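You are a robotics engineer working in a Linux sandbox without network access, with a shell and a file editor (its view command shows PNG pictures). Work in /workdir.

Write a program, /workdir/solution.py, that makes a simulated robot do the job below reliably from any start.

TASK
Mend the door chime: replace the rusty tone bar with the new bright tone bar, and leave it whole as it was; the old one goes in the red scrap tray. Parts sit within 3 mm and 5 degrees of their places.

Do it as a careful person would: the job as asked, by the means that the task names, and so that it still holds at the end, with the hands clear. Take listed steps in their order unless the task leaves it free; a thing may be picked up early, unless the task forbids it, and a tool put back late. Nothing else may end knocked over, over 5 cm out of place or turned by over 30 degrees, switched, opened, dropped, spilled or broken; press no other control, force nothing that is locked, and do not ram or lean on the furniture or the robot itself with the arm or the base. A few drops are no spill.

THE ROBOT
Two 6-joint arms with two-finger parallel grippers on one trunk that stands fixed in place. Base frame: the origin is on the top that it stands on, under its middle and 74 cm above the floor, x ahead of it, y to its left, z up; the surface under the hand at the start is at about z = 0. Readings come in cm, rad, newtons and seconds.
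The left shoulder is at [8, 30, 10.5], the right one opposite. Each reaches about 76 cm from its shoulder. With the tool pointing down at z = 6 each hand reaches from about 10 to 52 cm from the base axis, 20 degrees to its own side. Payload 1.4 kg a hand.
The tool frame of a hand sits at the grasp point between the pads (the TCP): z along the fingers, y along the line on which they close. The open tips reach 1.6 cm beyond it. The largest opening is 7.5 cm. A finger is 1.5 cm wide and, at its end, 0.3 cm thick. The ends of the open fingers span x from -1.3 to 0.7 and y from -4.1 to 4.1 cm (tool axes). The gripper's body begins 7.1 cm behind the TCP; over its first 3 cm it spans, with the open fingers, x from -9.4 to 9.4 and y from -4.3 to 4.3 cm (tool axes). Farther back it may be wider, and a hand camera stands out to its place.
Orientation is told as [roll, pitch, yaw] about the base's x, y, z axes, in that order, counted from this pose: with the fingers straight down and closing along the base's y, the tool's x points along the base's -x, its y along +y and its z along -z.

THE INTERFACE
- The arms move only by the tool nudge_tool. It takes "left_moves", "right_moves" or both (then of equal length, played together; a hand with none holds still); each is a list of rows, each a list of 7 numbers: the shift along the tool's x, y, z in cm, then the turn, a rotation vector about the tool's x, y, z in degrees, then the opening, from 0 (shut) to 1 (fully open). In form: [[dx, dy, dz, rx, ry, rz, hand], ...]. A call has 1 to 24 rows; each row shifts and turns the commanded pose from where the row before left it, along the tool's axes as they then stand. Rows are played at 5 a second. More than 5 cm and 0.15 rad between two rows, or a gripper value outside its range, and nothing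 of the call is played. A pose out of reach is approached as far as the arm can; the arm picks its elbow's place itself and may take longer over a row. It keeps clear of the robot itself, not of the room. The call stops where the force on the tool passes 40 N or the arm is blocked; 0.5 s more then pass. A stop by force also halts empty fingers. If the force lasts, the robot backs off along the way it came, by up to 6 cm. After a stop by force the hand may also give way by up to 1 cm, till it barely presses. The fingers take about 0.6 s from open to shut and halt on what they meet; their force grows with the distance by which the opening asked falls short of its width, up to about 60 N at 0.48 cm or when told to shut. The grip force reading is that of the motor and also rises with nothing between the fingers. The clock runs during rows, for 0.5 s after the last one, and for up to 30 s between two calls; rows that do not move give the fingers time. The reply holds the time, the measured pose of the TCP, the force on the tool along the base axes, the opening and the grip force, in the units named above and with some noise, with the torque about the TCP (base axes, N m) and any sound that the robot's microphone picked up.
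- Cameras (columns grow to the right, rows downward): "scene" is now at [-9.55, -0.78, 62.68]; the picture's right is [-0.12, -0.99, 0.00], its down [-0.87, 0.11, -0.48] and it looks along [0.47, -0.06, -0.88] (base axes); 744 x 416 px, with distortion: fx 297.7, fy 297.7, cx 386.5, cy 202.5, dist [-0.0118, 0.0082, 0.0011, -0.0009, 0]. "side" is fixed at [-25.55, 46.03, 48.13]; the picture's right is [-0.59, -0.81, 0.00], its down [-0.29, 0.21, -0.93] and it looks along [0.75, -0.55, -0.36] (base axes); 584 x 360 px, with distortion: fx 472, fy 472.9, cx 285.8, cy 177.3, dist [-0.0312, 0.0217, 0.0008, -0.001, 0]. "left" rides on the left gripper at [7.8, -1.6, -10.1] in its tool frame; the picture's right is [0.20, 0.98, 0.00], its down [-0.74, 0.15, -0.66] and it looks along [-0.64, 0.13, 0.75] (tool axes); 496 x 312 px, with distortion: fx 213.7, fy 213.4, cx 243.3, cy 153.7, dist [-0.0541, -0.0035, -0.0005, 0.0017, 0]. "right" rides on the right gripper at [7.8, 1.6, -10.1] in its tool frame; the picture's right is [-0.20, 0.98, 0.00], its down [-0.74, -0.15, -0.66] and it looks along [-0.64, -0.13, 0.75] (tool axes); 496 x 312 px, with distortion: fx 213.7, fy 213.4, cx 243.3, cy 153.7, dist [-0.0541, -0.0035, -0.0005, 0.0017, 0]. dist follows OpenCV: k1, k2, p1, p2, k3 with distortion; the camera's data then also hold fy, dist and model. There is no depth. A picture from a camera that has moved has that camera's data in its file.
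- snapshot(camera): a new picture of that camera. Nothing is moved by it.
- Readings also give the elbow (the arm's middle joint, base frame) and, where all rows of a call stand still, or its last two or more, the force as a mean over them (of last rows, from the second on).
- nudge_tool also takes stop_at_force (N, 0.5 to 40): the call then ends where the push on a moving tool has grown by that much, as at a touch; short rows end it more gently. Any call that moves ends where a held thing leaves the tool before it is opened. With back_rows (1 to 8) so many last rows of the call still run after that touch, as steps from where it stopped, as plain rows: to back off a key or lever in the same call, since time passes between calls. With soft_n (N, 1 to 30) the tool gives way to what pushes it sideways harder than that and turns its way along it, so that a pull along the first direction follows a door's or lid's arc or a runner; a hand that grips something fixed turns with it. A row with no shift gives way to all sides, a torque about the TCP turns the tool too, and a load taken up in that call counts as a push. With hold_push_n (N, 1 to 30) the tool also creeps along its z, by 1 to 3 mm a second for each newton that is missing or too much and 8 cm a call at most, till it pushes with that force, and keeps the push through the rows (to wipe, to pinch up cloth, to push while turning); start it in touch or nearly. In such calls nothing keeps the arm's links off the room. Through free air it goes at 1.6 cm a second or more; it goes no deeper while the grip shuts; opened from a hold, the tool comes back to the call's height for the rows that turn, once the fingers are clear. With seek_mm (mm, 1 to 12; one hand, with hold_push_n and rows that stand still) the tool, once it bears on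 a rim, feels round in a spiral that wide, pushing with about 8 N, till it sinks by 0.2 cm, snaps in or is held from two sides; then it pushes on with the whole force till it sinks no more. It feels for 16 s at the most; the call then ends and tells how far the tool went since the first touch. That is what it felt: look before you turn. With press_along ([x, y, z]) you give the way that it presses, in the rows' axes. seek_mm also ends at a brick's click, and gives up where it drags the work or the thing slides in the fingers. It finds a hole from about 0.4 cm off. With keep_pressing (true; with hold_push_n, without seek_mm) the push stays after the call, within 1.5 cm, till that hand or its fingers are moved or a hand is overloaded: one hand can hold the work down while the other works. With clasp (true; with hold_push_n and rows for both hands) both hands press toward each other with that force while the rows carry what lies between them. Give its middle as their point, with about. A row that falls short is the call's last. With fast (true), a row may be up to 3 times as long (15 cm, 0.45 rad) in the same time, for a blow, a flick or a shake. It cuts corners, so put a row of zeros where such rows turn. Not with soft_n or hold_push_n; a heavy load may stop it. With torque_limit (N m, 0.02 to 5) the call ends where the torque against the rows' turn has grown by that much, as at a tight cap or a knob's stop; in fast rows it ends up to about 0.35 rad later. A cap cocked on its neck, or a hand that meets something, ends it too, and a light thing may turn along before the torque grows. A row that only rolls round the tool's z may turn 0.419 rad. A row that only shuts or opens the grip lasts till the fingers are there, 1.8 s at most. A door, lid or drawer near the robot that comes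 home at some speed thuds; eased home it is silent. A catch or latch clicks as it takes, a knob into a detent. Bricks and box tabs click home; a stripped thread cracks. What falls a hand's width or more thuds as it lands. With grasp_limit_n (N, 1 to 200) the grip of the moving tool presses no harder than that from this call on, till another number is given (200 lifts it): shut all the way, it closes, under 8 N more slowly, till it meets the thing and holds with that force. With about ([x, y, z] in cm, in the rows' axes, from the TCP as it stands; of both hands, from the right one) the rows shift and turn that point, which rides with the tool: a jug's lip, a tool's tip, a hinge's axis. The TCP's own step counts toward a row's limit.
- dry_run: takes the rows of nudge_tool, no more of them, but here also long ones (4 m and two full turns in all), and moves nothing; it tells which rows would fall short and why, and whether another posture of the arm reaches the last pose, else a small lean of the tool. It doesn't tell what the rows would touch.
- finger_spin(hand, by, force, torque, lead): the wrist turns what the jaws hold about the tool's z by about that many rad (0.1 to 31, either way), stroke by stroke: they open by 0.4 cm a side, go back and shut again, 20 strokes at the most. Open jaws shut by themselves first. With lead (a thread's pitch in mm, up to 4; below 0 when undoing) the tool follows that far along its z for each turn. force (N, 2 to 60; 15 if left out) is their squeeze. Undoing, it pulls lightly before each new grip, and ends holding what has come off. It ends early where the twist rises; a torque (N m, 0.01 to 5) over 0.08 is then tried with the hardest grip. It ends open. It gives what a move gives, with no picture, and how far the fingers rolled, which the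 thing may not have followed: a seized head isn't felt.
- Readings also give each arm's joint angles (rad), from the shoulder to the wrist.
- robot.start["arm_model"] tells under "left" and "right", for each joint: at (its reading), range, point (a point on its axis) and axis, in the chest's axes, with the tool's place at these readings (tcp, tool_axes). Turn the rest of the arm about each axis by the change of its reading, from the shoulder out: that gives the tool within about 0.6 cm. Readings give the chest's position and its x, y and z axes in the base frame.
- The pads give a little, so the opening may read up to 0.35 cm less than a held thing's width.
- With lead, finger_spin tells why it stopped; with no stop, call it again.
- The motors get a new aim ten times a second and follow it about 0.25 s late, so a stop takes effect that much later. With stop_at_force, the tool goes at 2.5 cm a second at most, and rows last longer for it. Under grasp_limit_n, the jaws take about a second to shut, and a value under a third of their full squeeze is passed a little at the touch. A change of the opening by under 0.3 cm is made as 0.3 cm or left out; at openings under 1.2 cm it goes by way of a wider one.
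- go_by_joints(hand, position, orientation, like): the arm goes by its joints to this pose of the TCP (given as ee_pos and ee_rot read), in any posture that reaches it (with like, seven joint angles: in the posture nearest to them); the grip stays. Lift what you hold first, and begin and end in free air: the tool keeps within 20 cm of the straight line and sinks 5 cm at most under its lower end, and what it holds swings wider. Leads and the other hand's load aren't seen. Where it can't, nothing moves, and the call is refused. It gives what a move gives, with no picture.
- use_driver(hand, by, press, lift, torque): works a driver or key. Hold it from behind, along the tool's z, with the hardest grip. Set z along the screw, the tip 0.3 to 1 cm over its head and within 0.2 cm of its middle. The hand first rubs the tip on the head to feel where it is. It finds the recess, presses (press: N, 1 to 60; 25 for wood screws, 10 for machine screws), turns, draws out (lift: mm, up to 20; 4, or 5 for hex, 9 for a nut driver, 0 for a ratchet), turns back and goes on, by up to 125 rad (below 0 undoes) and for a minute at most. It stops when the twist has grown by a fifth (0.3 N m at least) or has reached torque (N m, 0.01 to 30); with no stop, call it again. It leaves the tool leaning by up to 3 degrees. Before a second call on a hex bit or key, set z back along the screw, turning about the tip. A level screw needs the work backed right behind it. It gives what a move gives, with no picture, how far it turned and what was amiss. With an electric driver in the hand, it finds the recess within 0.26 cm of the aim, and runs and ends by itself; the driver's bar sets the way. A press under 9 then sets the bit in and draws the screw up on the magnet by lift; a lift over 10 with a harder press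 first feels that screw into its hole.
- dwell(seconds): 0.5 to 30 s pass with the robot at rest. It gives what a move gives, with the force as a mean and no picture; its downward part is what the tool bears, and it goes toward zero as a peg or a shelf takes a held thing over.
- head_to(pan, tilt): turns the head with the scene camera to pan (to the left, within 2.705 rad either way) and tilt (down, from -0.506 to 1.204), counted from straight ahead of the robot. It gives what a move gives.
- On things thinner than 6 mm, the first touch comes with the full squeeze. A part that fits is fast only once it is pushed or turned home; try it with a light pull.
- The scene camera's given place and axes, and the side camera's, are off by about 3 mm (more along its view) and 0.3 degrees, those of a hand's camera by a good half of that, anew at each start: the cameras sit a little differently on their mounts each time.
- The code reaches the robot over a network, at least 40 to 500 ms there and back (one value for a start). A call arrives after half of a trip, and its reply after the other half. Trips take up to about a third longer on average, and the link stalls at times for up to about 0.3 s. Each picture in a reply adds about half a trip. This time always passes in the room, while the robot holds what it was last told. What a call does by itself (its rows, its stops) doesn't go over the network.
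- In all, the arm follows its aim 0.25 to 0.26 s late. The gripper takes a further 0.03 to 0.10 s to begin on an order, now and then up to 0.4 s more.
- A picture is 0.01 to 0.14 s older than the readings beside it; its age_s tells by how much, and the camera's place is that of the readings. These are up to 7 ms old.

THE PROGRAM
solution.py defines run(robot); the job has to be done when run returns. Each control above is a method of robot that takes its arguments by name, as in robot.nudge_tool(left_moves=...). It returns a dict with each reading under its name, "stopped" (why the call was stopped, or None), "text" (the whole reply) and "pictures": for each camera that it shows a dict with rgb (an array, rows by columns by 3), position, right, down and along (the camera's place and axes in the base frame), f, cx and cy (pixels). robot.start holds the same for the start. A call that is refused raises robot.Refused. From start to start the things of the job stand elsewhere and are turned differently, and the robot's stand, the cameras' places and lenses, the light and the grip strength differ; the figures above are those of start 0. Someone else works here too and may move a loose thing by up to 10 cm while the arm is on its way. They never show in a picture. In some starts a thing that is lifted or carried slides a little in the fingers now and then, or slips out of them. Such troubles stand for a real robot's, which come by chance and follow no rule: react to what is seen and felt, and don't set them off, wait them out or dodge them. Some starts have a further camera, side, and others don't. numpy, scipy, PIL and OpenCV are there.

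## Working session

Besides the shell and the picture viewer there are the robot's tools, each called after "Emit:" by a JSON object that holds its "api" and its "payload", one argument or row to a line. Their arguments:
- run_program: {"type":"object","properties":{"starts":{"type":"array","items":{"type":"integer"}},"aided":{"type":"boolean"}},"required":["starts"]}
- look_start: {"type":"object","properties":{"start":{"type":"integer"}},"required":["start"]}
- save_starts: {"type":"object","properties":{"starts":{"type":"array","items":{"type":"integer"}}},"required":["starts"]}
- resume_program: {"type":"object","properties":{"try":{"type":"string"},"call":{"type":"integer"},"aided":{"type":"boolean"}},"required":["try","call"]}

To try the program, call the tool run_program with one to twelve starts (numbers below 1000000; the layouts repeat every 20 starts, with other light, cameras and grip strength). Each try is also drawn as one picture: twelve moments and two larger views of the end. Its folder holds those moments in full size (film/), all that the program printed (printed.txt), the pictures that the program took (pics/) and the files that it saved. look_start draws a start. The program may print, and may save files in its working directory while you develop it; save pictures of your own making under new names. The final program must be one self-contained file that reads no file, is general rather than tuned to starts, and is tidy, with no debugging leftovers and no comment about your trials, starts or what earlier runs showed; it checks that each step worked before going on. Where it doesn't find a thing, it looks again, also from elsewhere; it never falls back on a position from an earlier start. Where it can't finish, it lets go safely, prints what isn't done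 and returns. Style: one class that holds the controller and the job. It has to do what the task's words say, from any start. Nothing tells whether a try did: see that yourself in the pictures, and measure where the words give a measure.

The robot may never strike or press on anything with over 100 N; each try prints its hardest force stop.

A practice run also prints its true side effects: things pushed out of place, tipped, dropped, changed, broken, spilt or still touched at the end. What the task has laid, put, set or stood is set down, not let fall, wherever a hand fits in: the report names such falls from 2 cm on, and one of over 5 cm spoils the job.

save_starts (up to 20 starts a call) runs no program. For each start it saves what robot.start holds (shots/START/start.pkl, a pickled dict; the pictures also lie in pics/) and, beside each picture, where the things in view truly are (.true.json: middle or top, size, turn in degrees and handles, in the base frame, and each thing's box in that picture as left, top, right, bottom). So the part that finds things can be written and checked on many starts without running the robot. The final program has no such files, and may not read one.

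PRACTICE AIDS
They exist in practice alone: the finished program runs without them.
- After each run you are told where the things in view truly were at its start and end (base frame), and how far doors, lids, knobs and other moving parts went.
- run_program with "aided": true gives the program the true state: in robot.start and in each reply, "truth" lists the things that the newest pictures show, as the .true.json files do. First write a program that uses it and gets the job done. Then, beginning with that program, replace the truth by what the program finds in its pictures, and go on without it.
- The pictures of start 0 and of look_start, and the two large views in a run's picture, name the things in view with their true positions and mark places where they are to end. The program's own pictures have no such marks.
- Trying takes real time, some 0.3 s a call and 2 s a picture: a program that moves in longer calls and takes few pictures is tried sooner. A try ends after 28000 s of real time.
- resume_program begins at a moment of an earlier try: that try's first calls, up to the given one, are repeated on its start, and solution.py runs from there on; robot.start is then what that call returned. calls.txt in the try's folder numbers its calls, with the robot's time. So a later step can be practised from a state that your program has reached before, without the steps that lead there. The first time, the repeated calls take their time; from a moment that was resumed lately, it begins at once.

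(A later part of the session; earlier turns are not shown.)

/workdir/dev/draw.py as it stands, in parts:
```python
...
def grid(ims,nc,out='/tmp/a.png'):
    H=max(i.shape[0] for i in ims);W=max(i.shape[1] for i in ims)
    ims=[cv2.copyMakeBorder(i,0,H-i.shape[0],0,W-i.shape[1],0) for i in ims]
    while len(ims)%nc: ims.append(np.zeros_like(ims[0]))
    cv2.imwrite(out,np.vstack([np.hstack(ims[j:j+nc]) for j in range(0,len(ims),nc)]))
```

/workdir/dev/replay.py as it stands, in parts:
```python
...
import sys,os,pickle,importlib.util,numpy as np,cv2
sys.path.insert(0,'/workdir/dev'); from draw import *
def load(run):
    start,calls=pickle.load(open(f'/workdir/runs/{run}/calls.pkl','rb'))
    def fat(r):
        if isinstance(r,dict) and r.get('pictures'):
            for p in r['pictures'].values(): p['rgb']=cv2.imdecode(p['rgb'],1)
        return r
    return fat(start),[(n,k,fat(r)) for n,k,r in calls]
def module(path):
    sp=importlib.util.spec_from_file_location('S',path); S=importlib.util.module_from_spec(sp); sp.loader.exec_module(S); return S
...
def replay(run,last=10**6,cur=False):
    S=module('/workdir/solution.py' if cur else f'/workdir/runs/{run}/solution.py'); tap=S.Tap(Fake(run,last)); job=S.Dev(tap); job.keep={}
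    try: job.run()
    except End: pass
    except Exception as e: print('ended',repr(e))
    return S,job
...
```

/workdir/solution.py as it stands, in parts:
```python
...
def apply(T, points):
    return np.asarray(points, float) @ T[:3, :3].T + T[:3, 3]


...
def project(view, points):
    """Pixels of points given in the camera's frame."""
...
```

View /tmp/a.png

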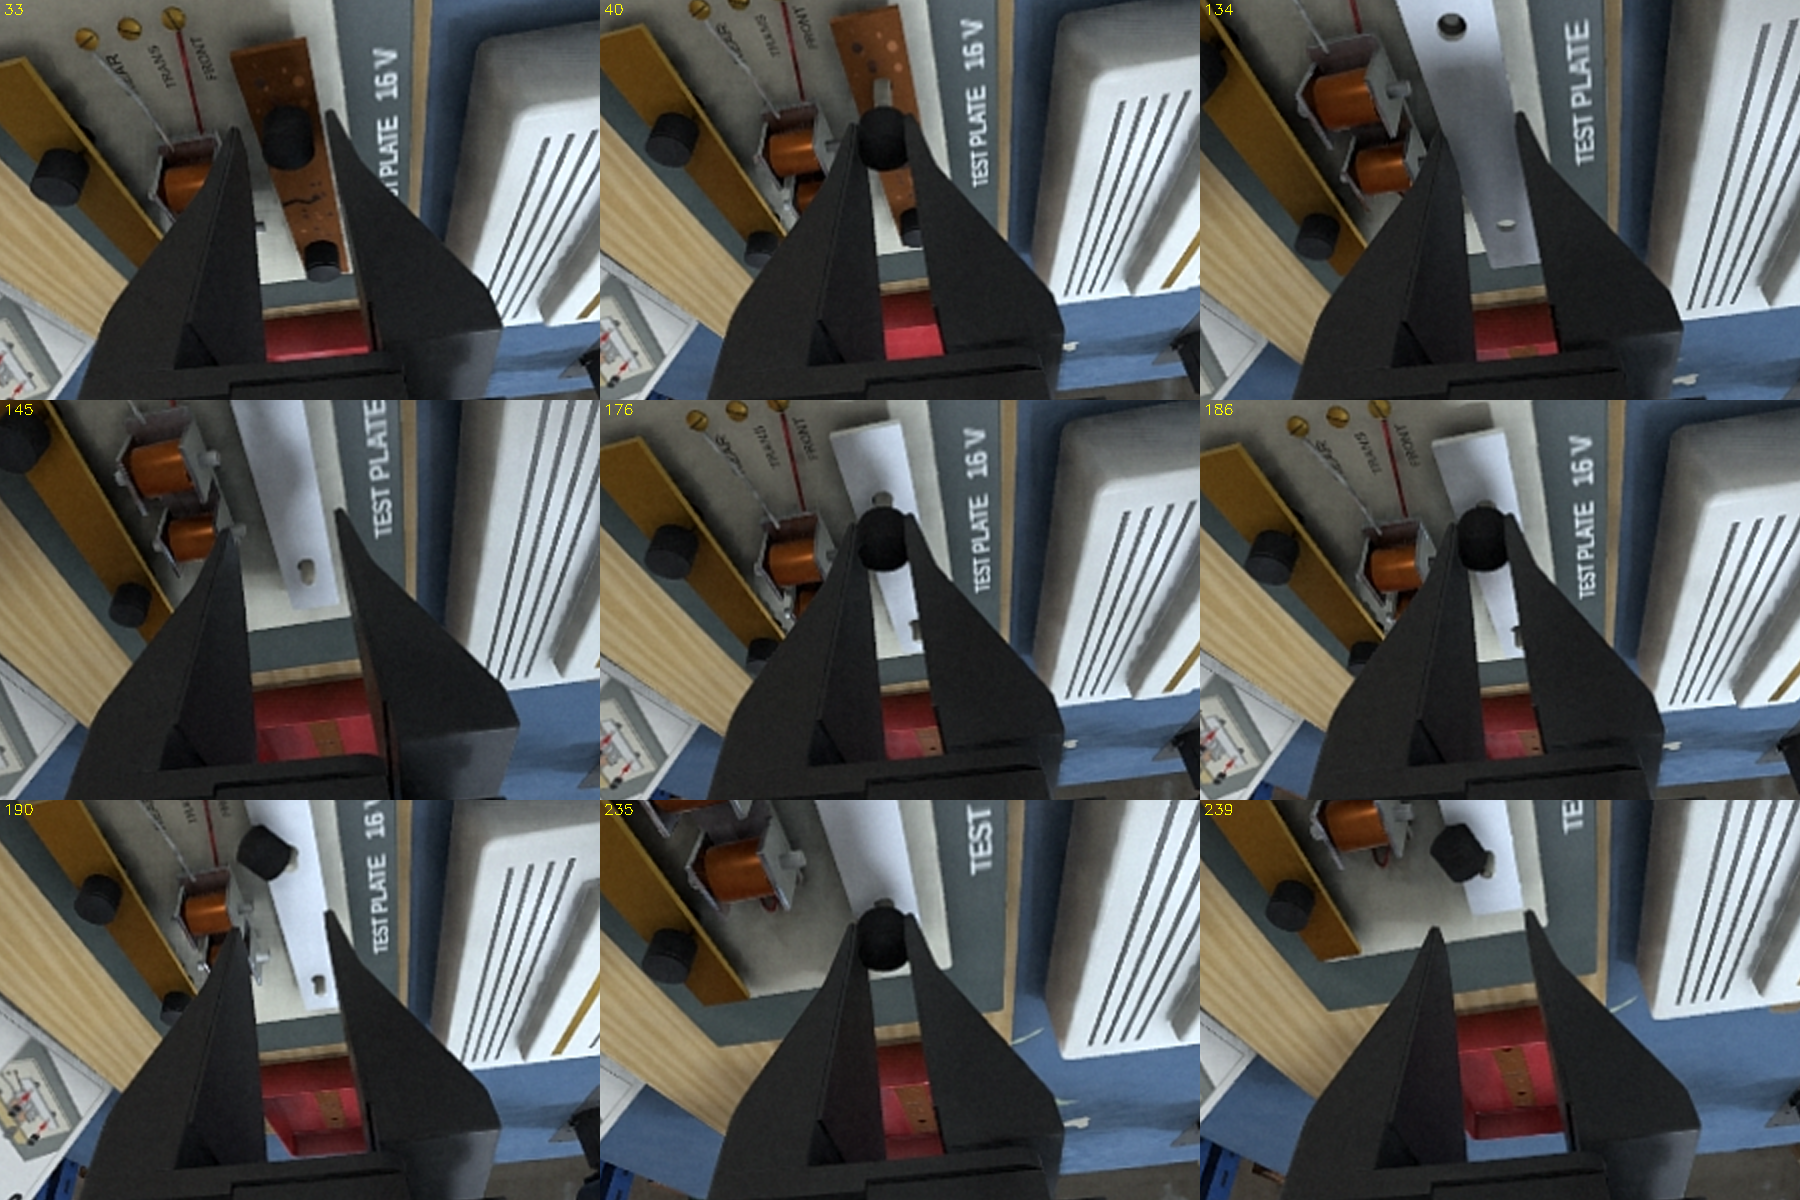

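```bash
cd /workdir && cat > dev/z1.py <<'E'
import sys; sys.path.insert(0,'/workdir/dev')
from replay import *
S,job=replay('005_start0',245)
import pickle
pickle.dump(({n:(vars(v),[vars(x) for x in f]) for n,(v,f) in job.keep.items()},job.chime),open('/tmp/keep005.pkl','wb'))
E
python3 dev/z1.py; cat > dev/z2.py <<'E'
import sys,pickle; sys.path.insert(0,'/workdir/dev')
from replay import *
from types import SimpleNamespace as R
S=module('/workdir/solution.py')
keep,C=pickle.load(open('/tmp/keep005.pkl','rb'))
ims=[]
for n,y in [(40,-4),(67,4),(77,4),(77,-4),(96,4),(96,-4),(125,4),(145,4),(166,-4),(176,-4),(186,-4),(190,-4),(190,4),(211,4),(235,4),(239,4),(33,-4),(59,4)]:
    v=R(**keep[n][0]); T=np.linalg.inv(v.camera)@C
    c=S.project(v,S.apply(T,[-4,y,4.5])); sc=5; h=30
    x0,y0=int(c[0])-h,int(c[1])-h
    im=cv2.warpAffine((np.clip(v.rgb[...,::-1]/255,0,1)**0.6*255).astype('u1'),np.array([[sc,0,-x0*sc+(sc-1)/2],[0,sc,-y0*sc+(sc-1)/2]],float),(2*h*sc,2*h*sc),flags=cv2.INTER_CUBIC)
    for z,col in((3.9,(0,255,0)),(4.75,(0,0,255))):
        a=np.linspace(0,6.28,12,endpoint=False)
        for p in S.project(v,S.apply(T,np.c_[-4+.25*np.cos(a),y+.25*np.sin(a),z+0*a])):
            cv2.circle(im,tuple(np.rint(((p-[x0,y0]+.5)*sc-.5)*16).astype(int)),12,col,-1,cv2.LINE_AA,4)
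    cv2.putText(im,f'{n} {y}',(3,14),0,.5,(0,255,255)); ims.append(im)
grid(ims,6)
E
python3 dev/z2.py
```

```text
(no output)
```

View /tmp/a.png

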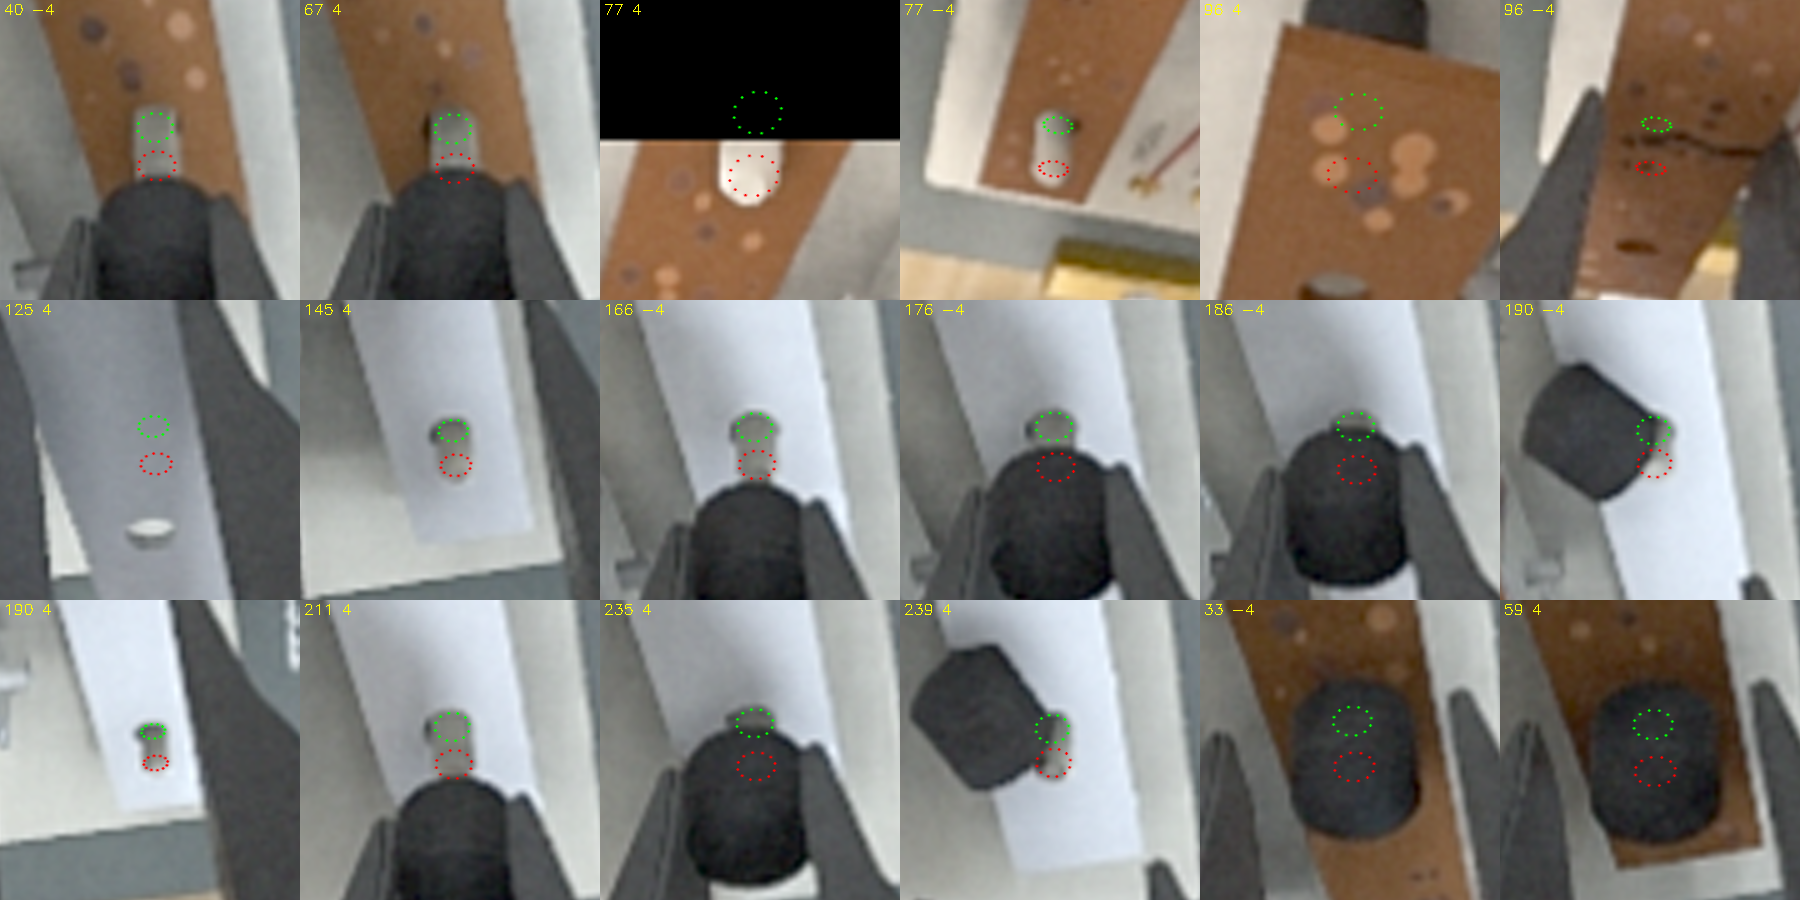

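```bash
cd /workdir && cat > solution.py <<'E'
import numpy as np
from scipy.spatial.transform import Rotation as R
D=np.diag([-1.,1,-1])
def run(robot):
    s=robot.start
    def show(s,t=''):
        print(t,'%.1f'%s['t'],np.round(s['right_ee_pos'],2),np.round(np.degrees(s['right_ee_rot']),1),s['right_contact_force'],s['right_width'],s.get('stopped'),s.get('text','').split('heard')[1:][:1])
    show(s)
    A=R.from_euler('xyz',s['right_ee_rot']).as_matrix()@D
    d=A.T@[0,0,-1]
    z0=s['right_ee_pos'][2]
    for i in range(16):
        s=robot.nudge_tool(right_moves=[[*(0.3*d).tolist(),0,0,0,0]]); show(s,'push')
        if s['stopped'] or s['right_ee_pos'][2]<z0-0.8: break
    robot.snapshot(camera='right')
    for i in range(12):
        s=robot.nudge_tool(right_moves=[[*(-0.5*d).tolist(),0,0,0,0]]); show(s,'back')
        if s['right_contact_force'][2]<-2: break
    robot.snapshot(camera='right')
E
grep -n "^ *18[3-7]" runs/005_start0/calls.txt
```

```text
183:183 194.2 s nudge_tool
184:184 195.3 s nudge_tool
185:185 196.3 s nudge_tool
186:186 196.5 s snapshot
187:187 198.4 s nudge_tool
```

Emit:
{"api": "resume_program", "payload": {
  "try": "005_start0",
  "call": 185
}}

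```text
start 0: the program ran to its end; ended at 222 s after 30 calls; force stops 1, the hardest at 88 N; side effects: dc keeper3 is still touched; picture: runs/006_start0/film.png
truly, at the start (base frame, cm): bright tone bar middle [36.9, -38.5, 2.2], turned -90.0 degrees; chime cover middle [39.4, -13.0, 4.8], turned -90.0 degrees; red scrap tray top [37.4, 13.0, 1.5], turned -90.0 degrees; chime test plate middle [39.4, -13.0, 3.1], turned -90.0 degrees; red scrap tray middle [37.4, 13.0, 2.7], turned -90.0 degrees; chime repair board middle [43.4, -13.0, 1.0], turned -90.0 degrees; door chime leaflet middle [67.9, -13.4, 13.3], turned -88.0 degrees; orange crew t-shirt middle [49.1, -61.1, 4.6], its own corners (two of the hem, then the upper outer ends) [[53.4, -51.3, 0.2], [51.5, -54.5, 0.2], [45.1, -51.5, 3.1], [46.5, -51.6, 0.4]], the middle of its top edge [47.0, -67.0, 7.9], 12% lying open
truly, at the end (base frame, cm): brass tone bar middle [43.4, -13.0, 3.8], turned -90.0 degrees; bright tone bar middle [35.5, -12.9, 3.8], turned -90.0 degrees; rubber keeper middle [43.4, -9.0, 4.7], turned -90.0 degrees; rubber keeper middle [43.4, -17.0, 4.7], turned -90.0 degrees; rubber keeper middle [46.7, -31.1, 2.0], turned -90.0 degrees; rubber keeper middle [35.0, -17.2, 9.6], turned -91.0 degrees; chime cover middle [21.6, -6.1, 2.8], turned -90.0 degrees; rusty tone bar middle [37.4, 12.9, 1.8], turned -90.0 degrees; red scrap tray top [37.4, 13.0, 1.5], turned -90.0 degrees; red scrap tray middle [37.4, 13.0, 2.7], turned -90.0 degrees; chime test plate middle [39.4, -13.0, 3.1], turned -90.0 degrees; chime repair board middle [43.4, -13.0, 1.0], turned -90.0 degrees; door chime leaflet middle [67.9, -13.4, 13.3], turned -88.0 degrees
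 [-3.3 -9.6 92.6] [-1.9, 0.0, 15.0] 1.48 None []
push 198.1 [ 35.83 -17.06   6.9 ] [-3.3 -9.6 92.7] [-1.2, -0.3, 16.4] 1.48 None []
push 199.0 [ 35.82 -17.03   6.88] [-3.4 -9.7 92.5] [-2.0, 0.0, 17.3] 1.48 None []
push 199.9 [ 35.82 -17.06   6.87] [-3.8 -9.8 92.6] [-2.8, -0.5, 19.6] 1.48 None []
push 200.8 [ 35.81 -17.04   6.83] [ -4.1 -10.   92.6] [-3.5, -0.7, 20.8] 1.48 None []
push 201.7 [ 35.81 -17.03   6.82] [ -4.3 -10.1  92.6] [-4.2, -0.3, 23.6] 1.48 None []
push 202.5 [ 35.82 -17.05   6.8 ] [ -4.4 -10.1  92.5] [-4.2, -0.4, 24.8] 1.48 None []
push 203.4 [ 35.8  -17.01   6.72] [ -4.5 -10.2  92.5] [-3.5, -2.1, 26.1] 1.48 None []
push 204.3 [ 35.77 -17.06   6.53] [ -4.5 -10.2  92.4] [-4.4, -1.6, 26.6] 1.48 None []
push 205.1 [ 35.74 -17.06   6.44] [ -4.5 -10.2  92.4] [-4.8, -0.5, 26.9] 1.48 None []
push 206.0 [ 35.65 -17.09   6.35] [ -4.4 -10.2  92.4] [-5.5, -1.0, 29.3] 1.48 None []
push 206.9 [ 35.62 -17.09   6.28] [ -4.3 -10.2  92.1] [-5.6, -1.6, 31.2] 1.48 None []
push 207.8 [ 35.63 -17.09   6.26] [ -4.4 -10.2  92.1] [-6.3, -0.3, 33.6] 1.48 None []
push 208.6 [ 35.62 -17.09   6.23] [ -4.8 -10.4  92.1] [-7.5, -1.8, 34.2] 1.48 None []
push 209.5 [ 35.61 -17.05   6.2 ] [ -4.9 -10.5  91.9] [-6.7, -2.2, 36.3] 1.48 None []
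push 210.6 [ 35.67 -16.88   5.87] [ -5.  -10.9  92. ] [0.3, -0.1, 2.6] 1.48 stopped in row 1 (right hand): the force on the tool passed its limit at 88 N (the readings are from after the stop); the commanded pose is now the measured one []
back 211.7 [ 35.71 -16.93   5.91] [ -5.1 -11.   92. ] [-0.6, -0.1, 1.2] 1.48 None []
back 212.6 [ 35.69 -16.88   6.17] [ -4.8 -10.9  92. ] [-1.0, -0.5, -0.4] 1.48 None []
back 213.5 [ 35.69 -16.92   6.54] [ -4.6 -10.8  92. ] [-0.2, 0.2, -0.2] 1.48 None []
back 214.4 [ 35.56 -16.96   6.84] [ -4.1 -10.5  92. ] [-0.2, 0.3, -0.1] 1.48 None []
back 215.2 [ 35.43 -17.03   7.25] [ -3.7 -10.4  91.9] [0.1, 0.2, -1.0] 1.48 None []
back 216.2 [ 35.53 -17.01   7.71] [ -3.8 -10.4  91.9] [-0.5, 0.7, -0.7] 1.48 None []
back 217.1 [ 35.47 -17.09   8.2 ] [ -3.7 -10.4  91.8] [-1.3, 0.6, -1.5] 1.48 None []
back 218.0 [ 35.43 -17.09   8.71] [ -3.8 -10.4  91.9] [-0.7, -0.1, -1.1] 1.48 None []
back 218.8 [ 35.37 -17.08   9.22] [ -3.8 -10.4  91.9] [0.0, -0.6, -0.3] 1.48 None []
back 219.7 [ 35.47 -17.12   9.71] [ -3.9 -10.4  91.8] [1.0, 0.5, 0.2] 1.48 None []
back 220.7 [ 35.45 -17.09  10.08] [ -3.7 -10.4  91.9] [0.7, 0.9, -0.6] 1.48 None []
back 221.5 [ 35.45 -17.12  10.69] [ -3.8 -10.4  91.9] [-0.3, 0.2, 1.2] 1.48 None []
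```

```bash
cd /workdir && ls runs/006_start0/pics runs/006_start0/film | head -60; cat dev/mont.py; python3 - <<'E'
import cv2,glob,numpy as np
fs=sorted(glob.glob('/workdir/runs/006_start0/pics/*right.png'))[-2:]
ims=[cv2.resize(((cv2.imread(f)[70:220,170:320]/255.)**.55*255).astype('u1'),None,fx=5,fy=5,interpolation=cv2.INTER_CUBIC) for f in fs]
cv2.imwrite('/tmp/a.png',np.hstack(ims))
E
```

```text
runs/006_start0/film:
00_0s.png
01_17s.png
02_37s.png
03_49s.png
04_69s.png
05_87s.png
06_104s.png
07_126s.png
08_149s.png
09_166s.png
10_196s.png
11_222s.png

runs/006_start0/pics:
232_right.json
232_right.png
246_right.json
246_right.png
import sys,cv2,numpy as np
out=sys.argv[1]; sc=float(sys.argv[2]); nc=int(sys.argv[3]); fs=sys.argv[4:]
ims=[]
for f in fs:
    i=cv2.imread(f); i=cv2.resize(i,None,fx=sc,fy=sc,interpolation=cv2.INTER_CUBIC)
    cv2.putText(i,f.split('/')[-1][:-4],(4,14),0,0.5,(0,255,255),1); ims.append(i)
H=max(i.shape[0] for i in ims);W=max(i.shape[1] for i in ims)
ims=[cv2.copyMakeBorder(i,0,H-i.shape[0],0,W-i.shape[1],0) for i in ims]
while len(ims)%nc: ims.append(np.zeros_like(ims[0]))
cv2.imwrite(out,np.vstack([np.hstack(ims[j:j+nc]) for j in range(0,len(ims),nc)]))
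```

View /tmp/a.png

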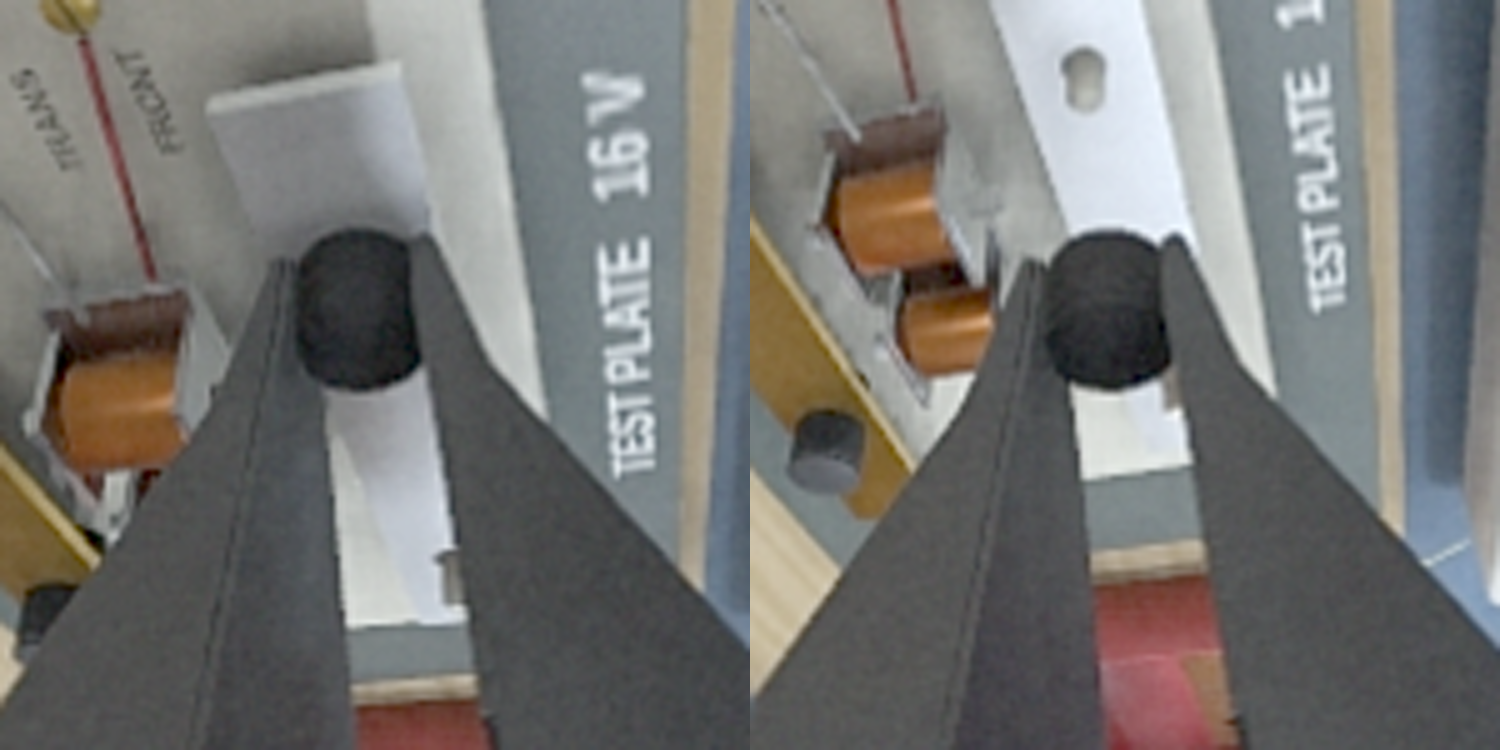

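View /workdir/runs/006_start0/film.png

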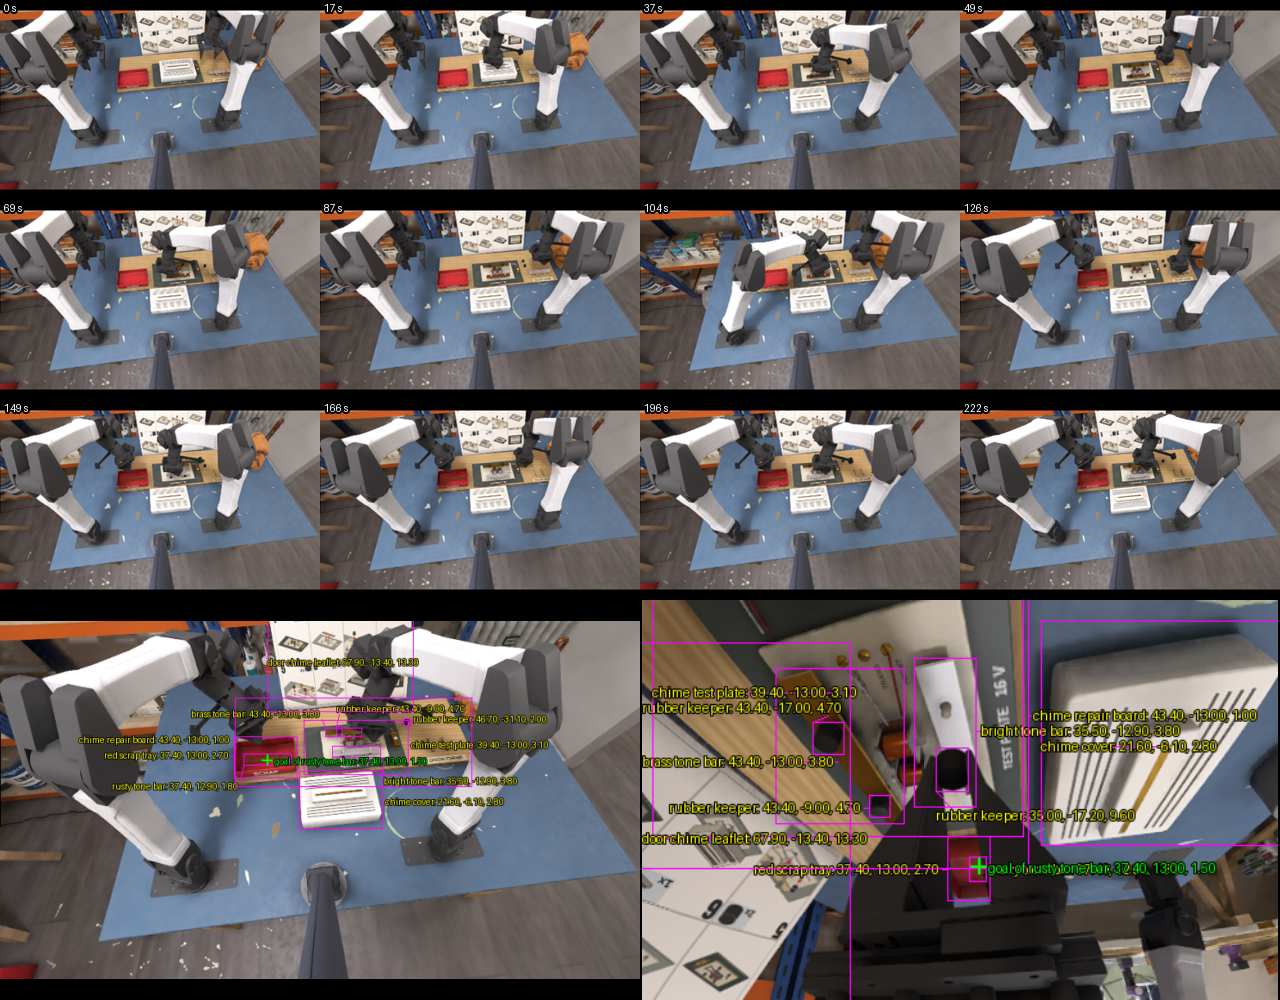

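```bash
cd /workdir && cat > solution.py <<'E'
import numpy as np
from scipy.spatial.transform import Rotation as R
D=np.diag([-1.,1,-1])
def run(robot):
    s=robot.start
    def show(s,t=''):
        print(t,'%.1f'%s['t'],np.round(s['right_ee_pos'],2),np.round(np.degrees(s['right_ee_rot']),1),s['right_contact_force'],s['right_width'],s.get('stopped'),s.get('text','').split('heard')[1:][:1])
    show(s)
    A=R.from_euler('xyz',s['right_ee_rot']).as_matrix()@D
    d=A.T@[0,0,-1]
    s=robot.nudge_tool(right_moves=[[0,0,0,0,0,0,0]]*3,hold_push_n=14,seek_mm=3,press_along=d.tolist()); show(s,'seek'); print(s['text'][:600])
    robot.snapshot(camera='right')
    for i in range(12):
        s=robot.nudge_tool(right_moves=[[*(-0.4*d).tolist(),0,0,0,0]]); show(s,'back')
        if s['right_contact_force'][2]<-3: break
    robot.snapshot(camera='right')
    s=robot.nudge_tool(right_moves=[[*(-2*d).tolist(),0,0,0,0]]*5); show(s,'up')
    try:
        s=robot.go_by_joints(hand='right',position=[36,-8,25],orientation=[0,-1.5,1.571]); show(s)
        s=robot.go_by_joints(hand='left',position=[36,0,23],orientation=[0,-0.7,-1.571]); print(s['left_ee_pos'])
    except robot.Refused as e: print(e)
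    robot.snapshot(camera='left'); robot.snapshot(camera='scene')
E
```

```text
(no output)
```

Emit:
{"api": "resume_program", "payload": {
  "try": "005_start0",
  "call": 179
}}

```text
start 0: the program ran to its end; ended at 224 s after 20 calls; force stops 0; side effects: dc keeper3 is still touched; picture: runs/007_start0/film.png
truly, at the start (base frame, cm): bright tone bar middle [36.9, -38.5, 2.2], turned -90.0 degrees; chime cover middle [39.4, -13.0, 4.8], turned -90.0 degrees; red scrap tray top [37.4, 13.0, 1.5], turned -90.0 degrees; chime test plate middle [39.4, -13.0, 3.1], turned -90.0 degrees; red scrap tray middle [37.4, 13.0, 2.7], turned -90.0 degrees; chime repair board middle [43.4, -13.0, 1.0], turned -90.0 degrees; door chime leaflet middle [67.9, -13.4, 13.3], turned -88.0 degrees; orange crew t-shirt middle [49.1, -61.1, 4.6], its own corners (two of the hem, then the upper outer ends) [[53.4, -51.3, 0.2], [51.5, -54.5, 0.2], [45.1, -51.5, 3.1], [46.5, -51.6, 0.4]], the middle of its top edge [47.0, -67.0, 7.9], 12% lying open
truly, at the end (base frame, cm): brass tone bar middle [43.4, -13.0, 3.8], turned -90.0 degrees; bright tone bar middle [35.4, -12.9, 3.8], turned -90.0 degrees; rubber keeper middle [43.4, -9.0, 4.7], turned -90.0 degrees; rubber keeper middle [43.4, -17.0, 4.7], turned -90.0 degrees; rubber keeper middle [46.7, -31.1, 2.0], turned -90.0 degrees; rubber keeper middle [35.7, -7.5, 24.8], turned -102.0 degrees; chime cover middle [21.6, -6.1, 2.8], turned -90.0 degrees; rusty tone bar middle [37.4, 12.9, 1.8], turned -90.0 degrees; red scrap tray top [37.4, 13.0, 1.5], turned -90.0 degrees; chime test plate middle [39.4, -13.0, 3.1], turned -90.0 degrees; red scrap tray middle [37.4, 13.0, 2.7], turned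 -90.0 degrees; chime repair board middle [43.4, -13.0, 1.0], turned -90.0 degrees; door chime leaflet middle [67.9, -13.4, 13.3], turned -88.0 degrees
 190.3 [ 35.84 -17.09   7.01] [-2.2 -9.1 92.6] [-1.0, -0.2, 0.5] 1.48 None []
seek 207.6 [ 35.75 -16.88   6.97] [ -5.1 -10.   92. ] [-1.9, -0.9, 8.3] 1.48 None []
t: 207.6
left_ee_pos: [37.79, 13.62, 11.43]
left_ee_rot: [-0.065, -0.511, -1.569]
left_contact_force: [0.2, 0.6, 0.8]
left_mean force: [0.14, 0.0, -0.14]
left_torque: [-0.01, 0.01, 0.01]
left_width: 3.28
left_finger_force: 0.0
left_joint angles: [0.353, 0.264, 0.0, 1.571, 1.182, 1.07, -1.201]
left_elbow: [14.3, 26.9, 36.0]
right_ee_pos: [35.75, -16.88, 6.97]
right_ee_rot: [-0.089, -0.175, 1.606]
right_contact_force: [-1.9, -0.9, 8.3]
right_mean force: [-1.07, -0.39, 8.36]
right_torque: [0.06, 0.02, 0.03]
right_width: 1.48
right_finger_force: 59.9
right_joint angles: [0.475, 0.15, 0.0, 1.871, 0
back 208.7 [ 35.75 -16.87   6.99] [-5.  -9.8 92.6] [-0.4, -1.6, 4.5] 1.48 None []
back 209.6 [ 35.61 -16.94   7.  ] [-4.6 -9.6 92.6] [0.3, -0.5, 4.3] 1.48 None []
back 210.4 [ 35.38 -17.02   6.97] [-4.  -9.4 92.6] [-1.1, -1.9, 0.6] 1.48 None []
back 211.3 [ 34.93 -17.21   6.95] [-2.6 -8.8 92.5] [-0.3, -1.4, -0.2] 1.48 None []
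back 212.3 [ 34.97 -17.21   7.29] [-2.6 -8.7 92.5] [-0.9, -0.5, -0.4] 1.48 None []
back 213.2 [ 34.96 -17.19   7.65] [-2.5 -8.7 92.5] [-0.3, -0.5, -0.7] 1.48 None []
back 214.1 [ 35.01 -17.17   7.99] [-2.4 -8.7 92.5] [-0.1, -0.2, -1.1] 1.48 None []
back 214.9 [ 35.01 -17.13   8.36] [-2.3 -8.6 92.5] [-0.4, -1.2, -0.8] 1.48 None []
back 215.8 [ 35.   -17.13   8.7 ] [-2.2 -8.5 92.5] [-0.9, -0.1, -0.4] 1.48 None []
back 216.7 [ 34.99 -17.17   9.03] [-2.1 -8.5 92.5] [0.3, -0.4, -0.2] 1.48 None []
back 217.6 [ 34.97 -17.17   9.46] [-2.1 -8.5 92.5] [-0.2, 0.3, -1.9] 1.48 None []
back 218.5 [ 34.98 -17.19   9.85] [-2.1 -8.5 92.5] [0.1, -0.4, -0.3] 1.48 None []
up 220.4 [ 35.06 -17.28  19.49] [-2.6 -8.8 92.6] [-0.1, -1.1, -0.3] 1.48 None []
 222.0 [36.28 -7.9  25.07] [ -3.3 -85.9  93. ] [0.6, 0.5, -0.9] 1.48 None []
[36.18, 0.15, 22.94]
```

```bash
cd /workdir && ls runs/007_start0/pics; python3 dev/mont.py /tmp/a.png 1.8 2 runs/007_start0/pics/*.png
```

```text
210_right.json
210_right.png
223_right.json
223_right.png
228_left.json
228_left.png
229_scene.json
229_scene.png
```

View /tmp/a.png

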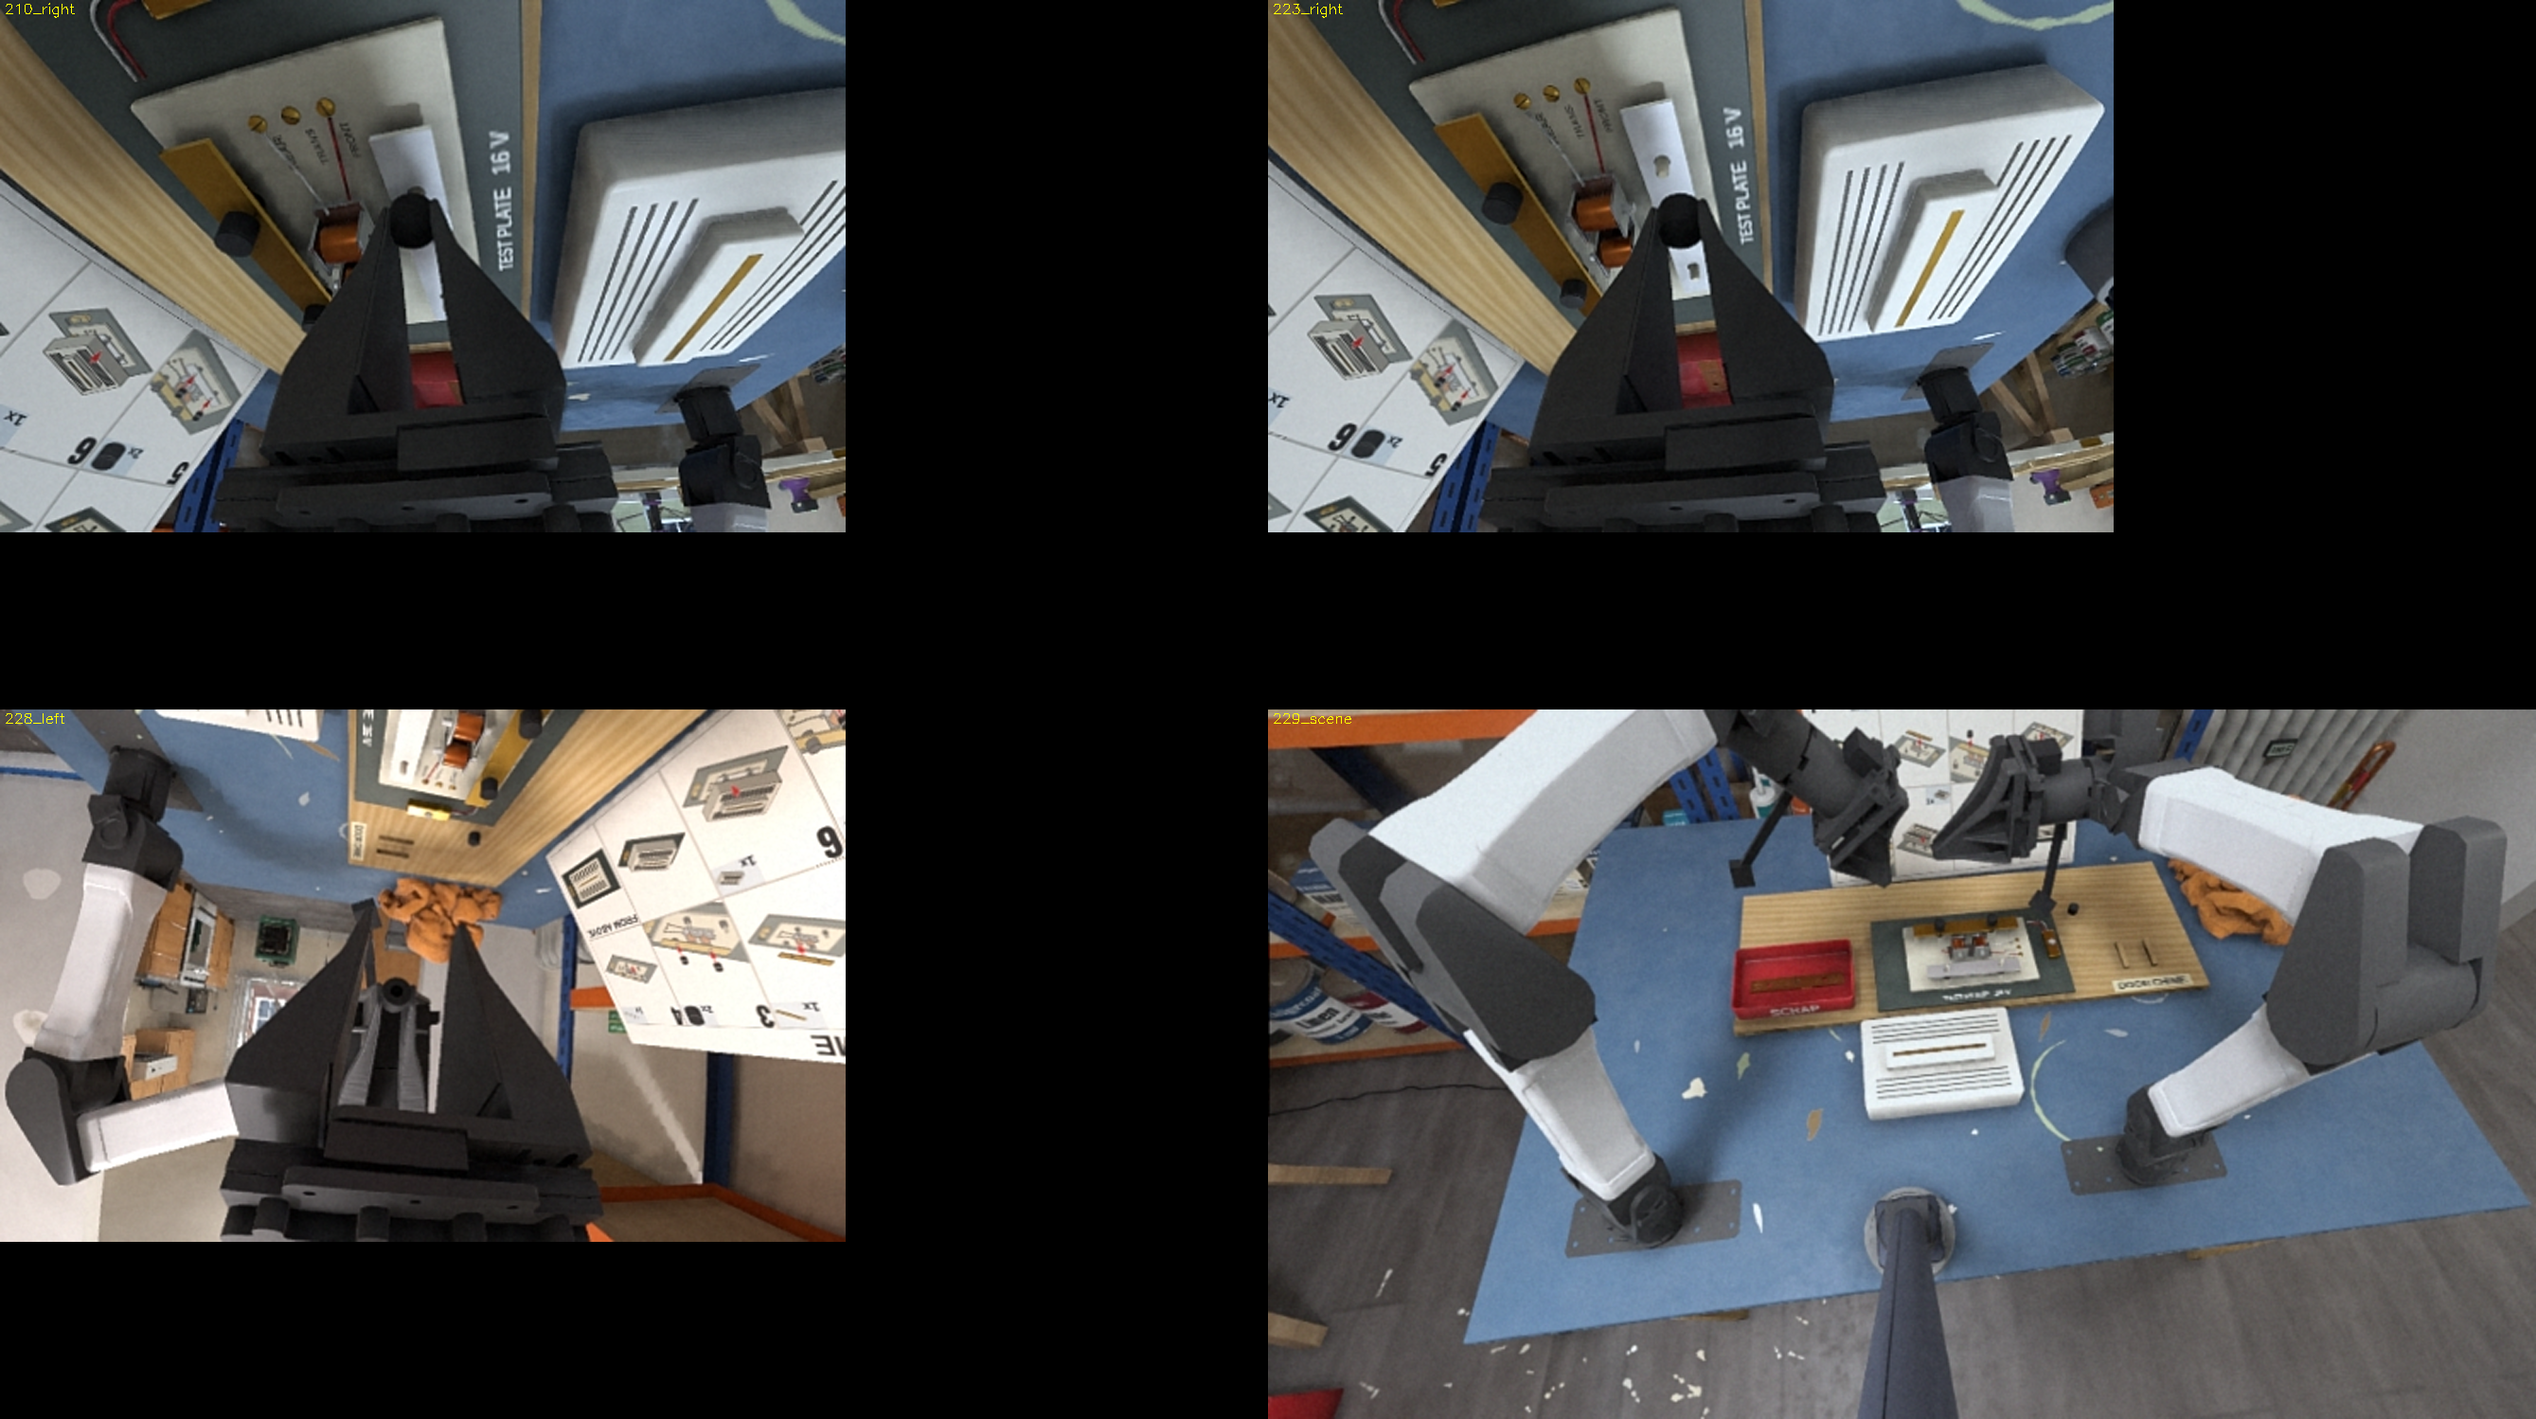

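```bash
cd /workdir && python3 - <<'E'
import cv2,glob,numpy as np
im=cv2.imread('/workdir/runs/007_start0/pics/228_left.png')
c=im[145:190,210:255].astype(float)
c=np.clip(c/70,0,1)**.8*255
cv2.imwrite('/tmp/a.png',cv2.resize(c.astype('u1'),None,fx=14,fy=14,interpolation=cv2.INTER_CUBIC))
print(im[165,222:245].mean(1).round())
E
cat runs/007_start0/pics/228_left.json
```

```text
[46. 42. 34. 29. 26. 24. 24.  5.  0.  3.  3.  1.  0.  0. 18. 27. 24. 24.
 22. 29. 34. 45. 79.]
{"position": [34.59, 12.59, 25.73], "right": [0.98, 0.1538, -0.1259], "down": [0.1485, -0.1455, 0.9781], "along": [0.1321, -0.9774, -0.1654], "f": 213.7, "cx": 243.3, "cy": 153.7, "fy": 213.4, "dist": [-0.0541, -0.0035, -0.0005, 0.0017, 0], "model": "radial", "age_s": 0.026}
```

View /tmp/a.png

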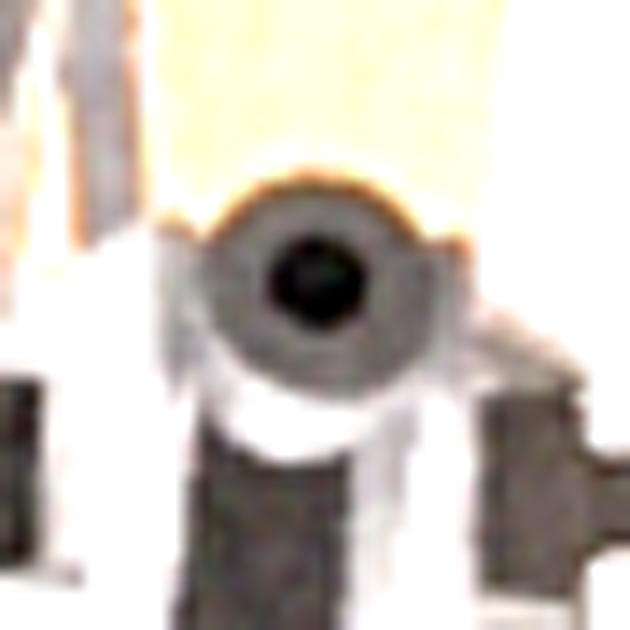

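```bash
cd /workdir && cat > solution.py <<'E'
import numpy as np
from scipy.spatial.transform import Rotation as R
D=np.diag([-1.,1,-1])
def run(robot):
    s=robot.start
    def show(s,t=''):
        print(t,np.round(s['right_ee_pos'],2),np.round(np.degrees(s['right_ee_rot']),1),s['right_contact_force'],s['right_width'],s.get('stopped') or '',s.get('text','').split('heard')[1:][:1] or '')
    show(s)
    A=R.from_euler('xyz',s['right_ee_rot']).as_matrix()@D
    d=A.T@[0,0,-1]
    for i in range(20):
        s=robot.nudge_tool(right_moves=[[*(0.3*d).tolist(),0,0,0,0]]); show(s,'push')
        if s['stopped'] or 'heard' in s['text'] or s['right_contact_force'][2]>24: break
    robot.snapshot(camera='right')
    for i in range(14):
        s=robot.nudge_tool(right_moves=[[*(-0.5*d).tolist(),0,0,0,0]]); show(s,'back')
        if s['right_contact_force'][2]<-4 or 'heard' in s['text']: break
    robot.snapshot(camera='right')
E
```

```text
(no output)
```

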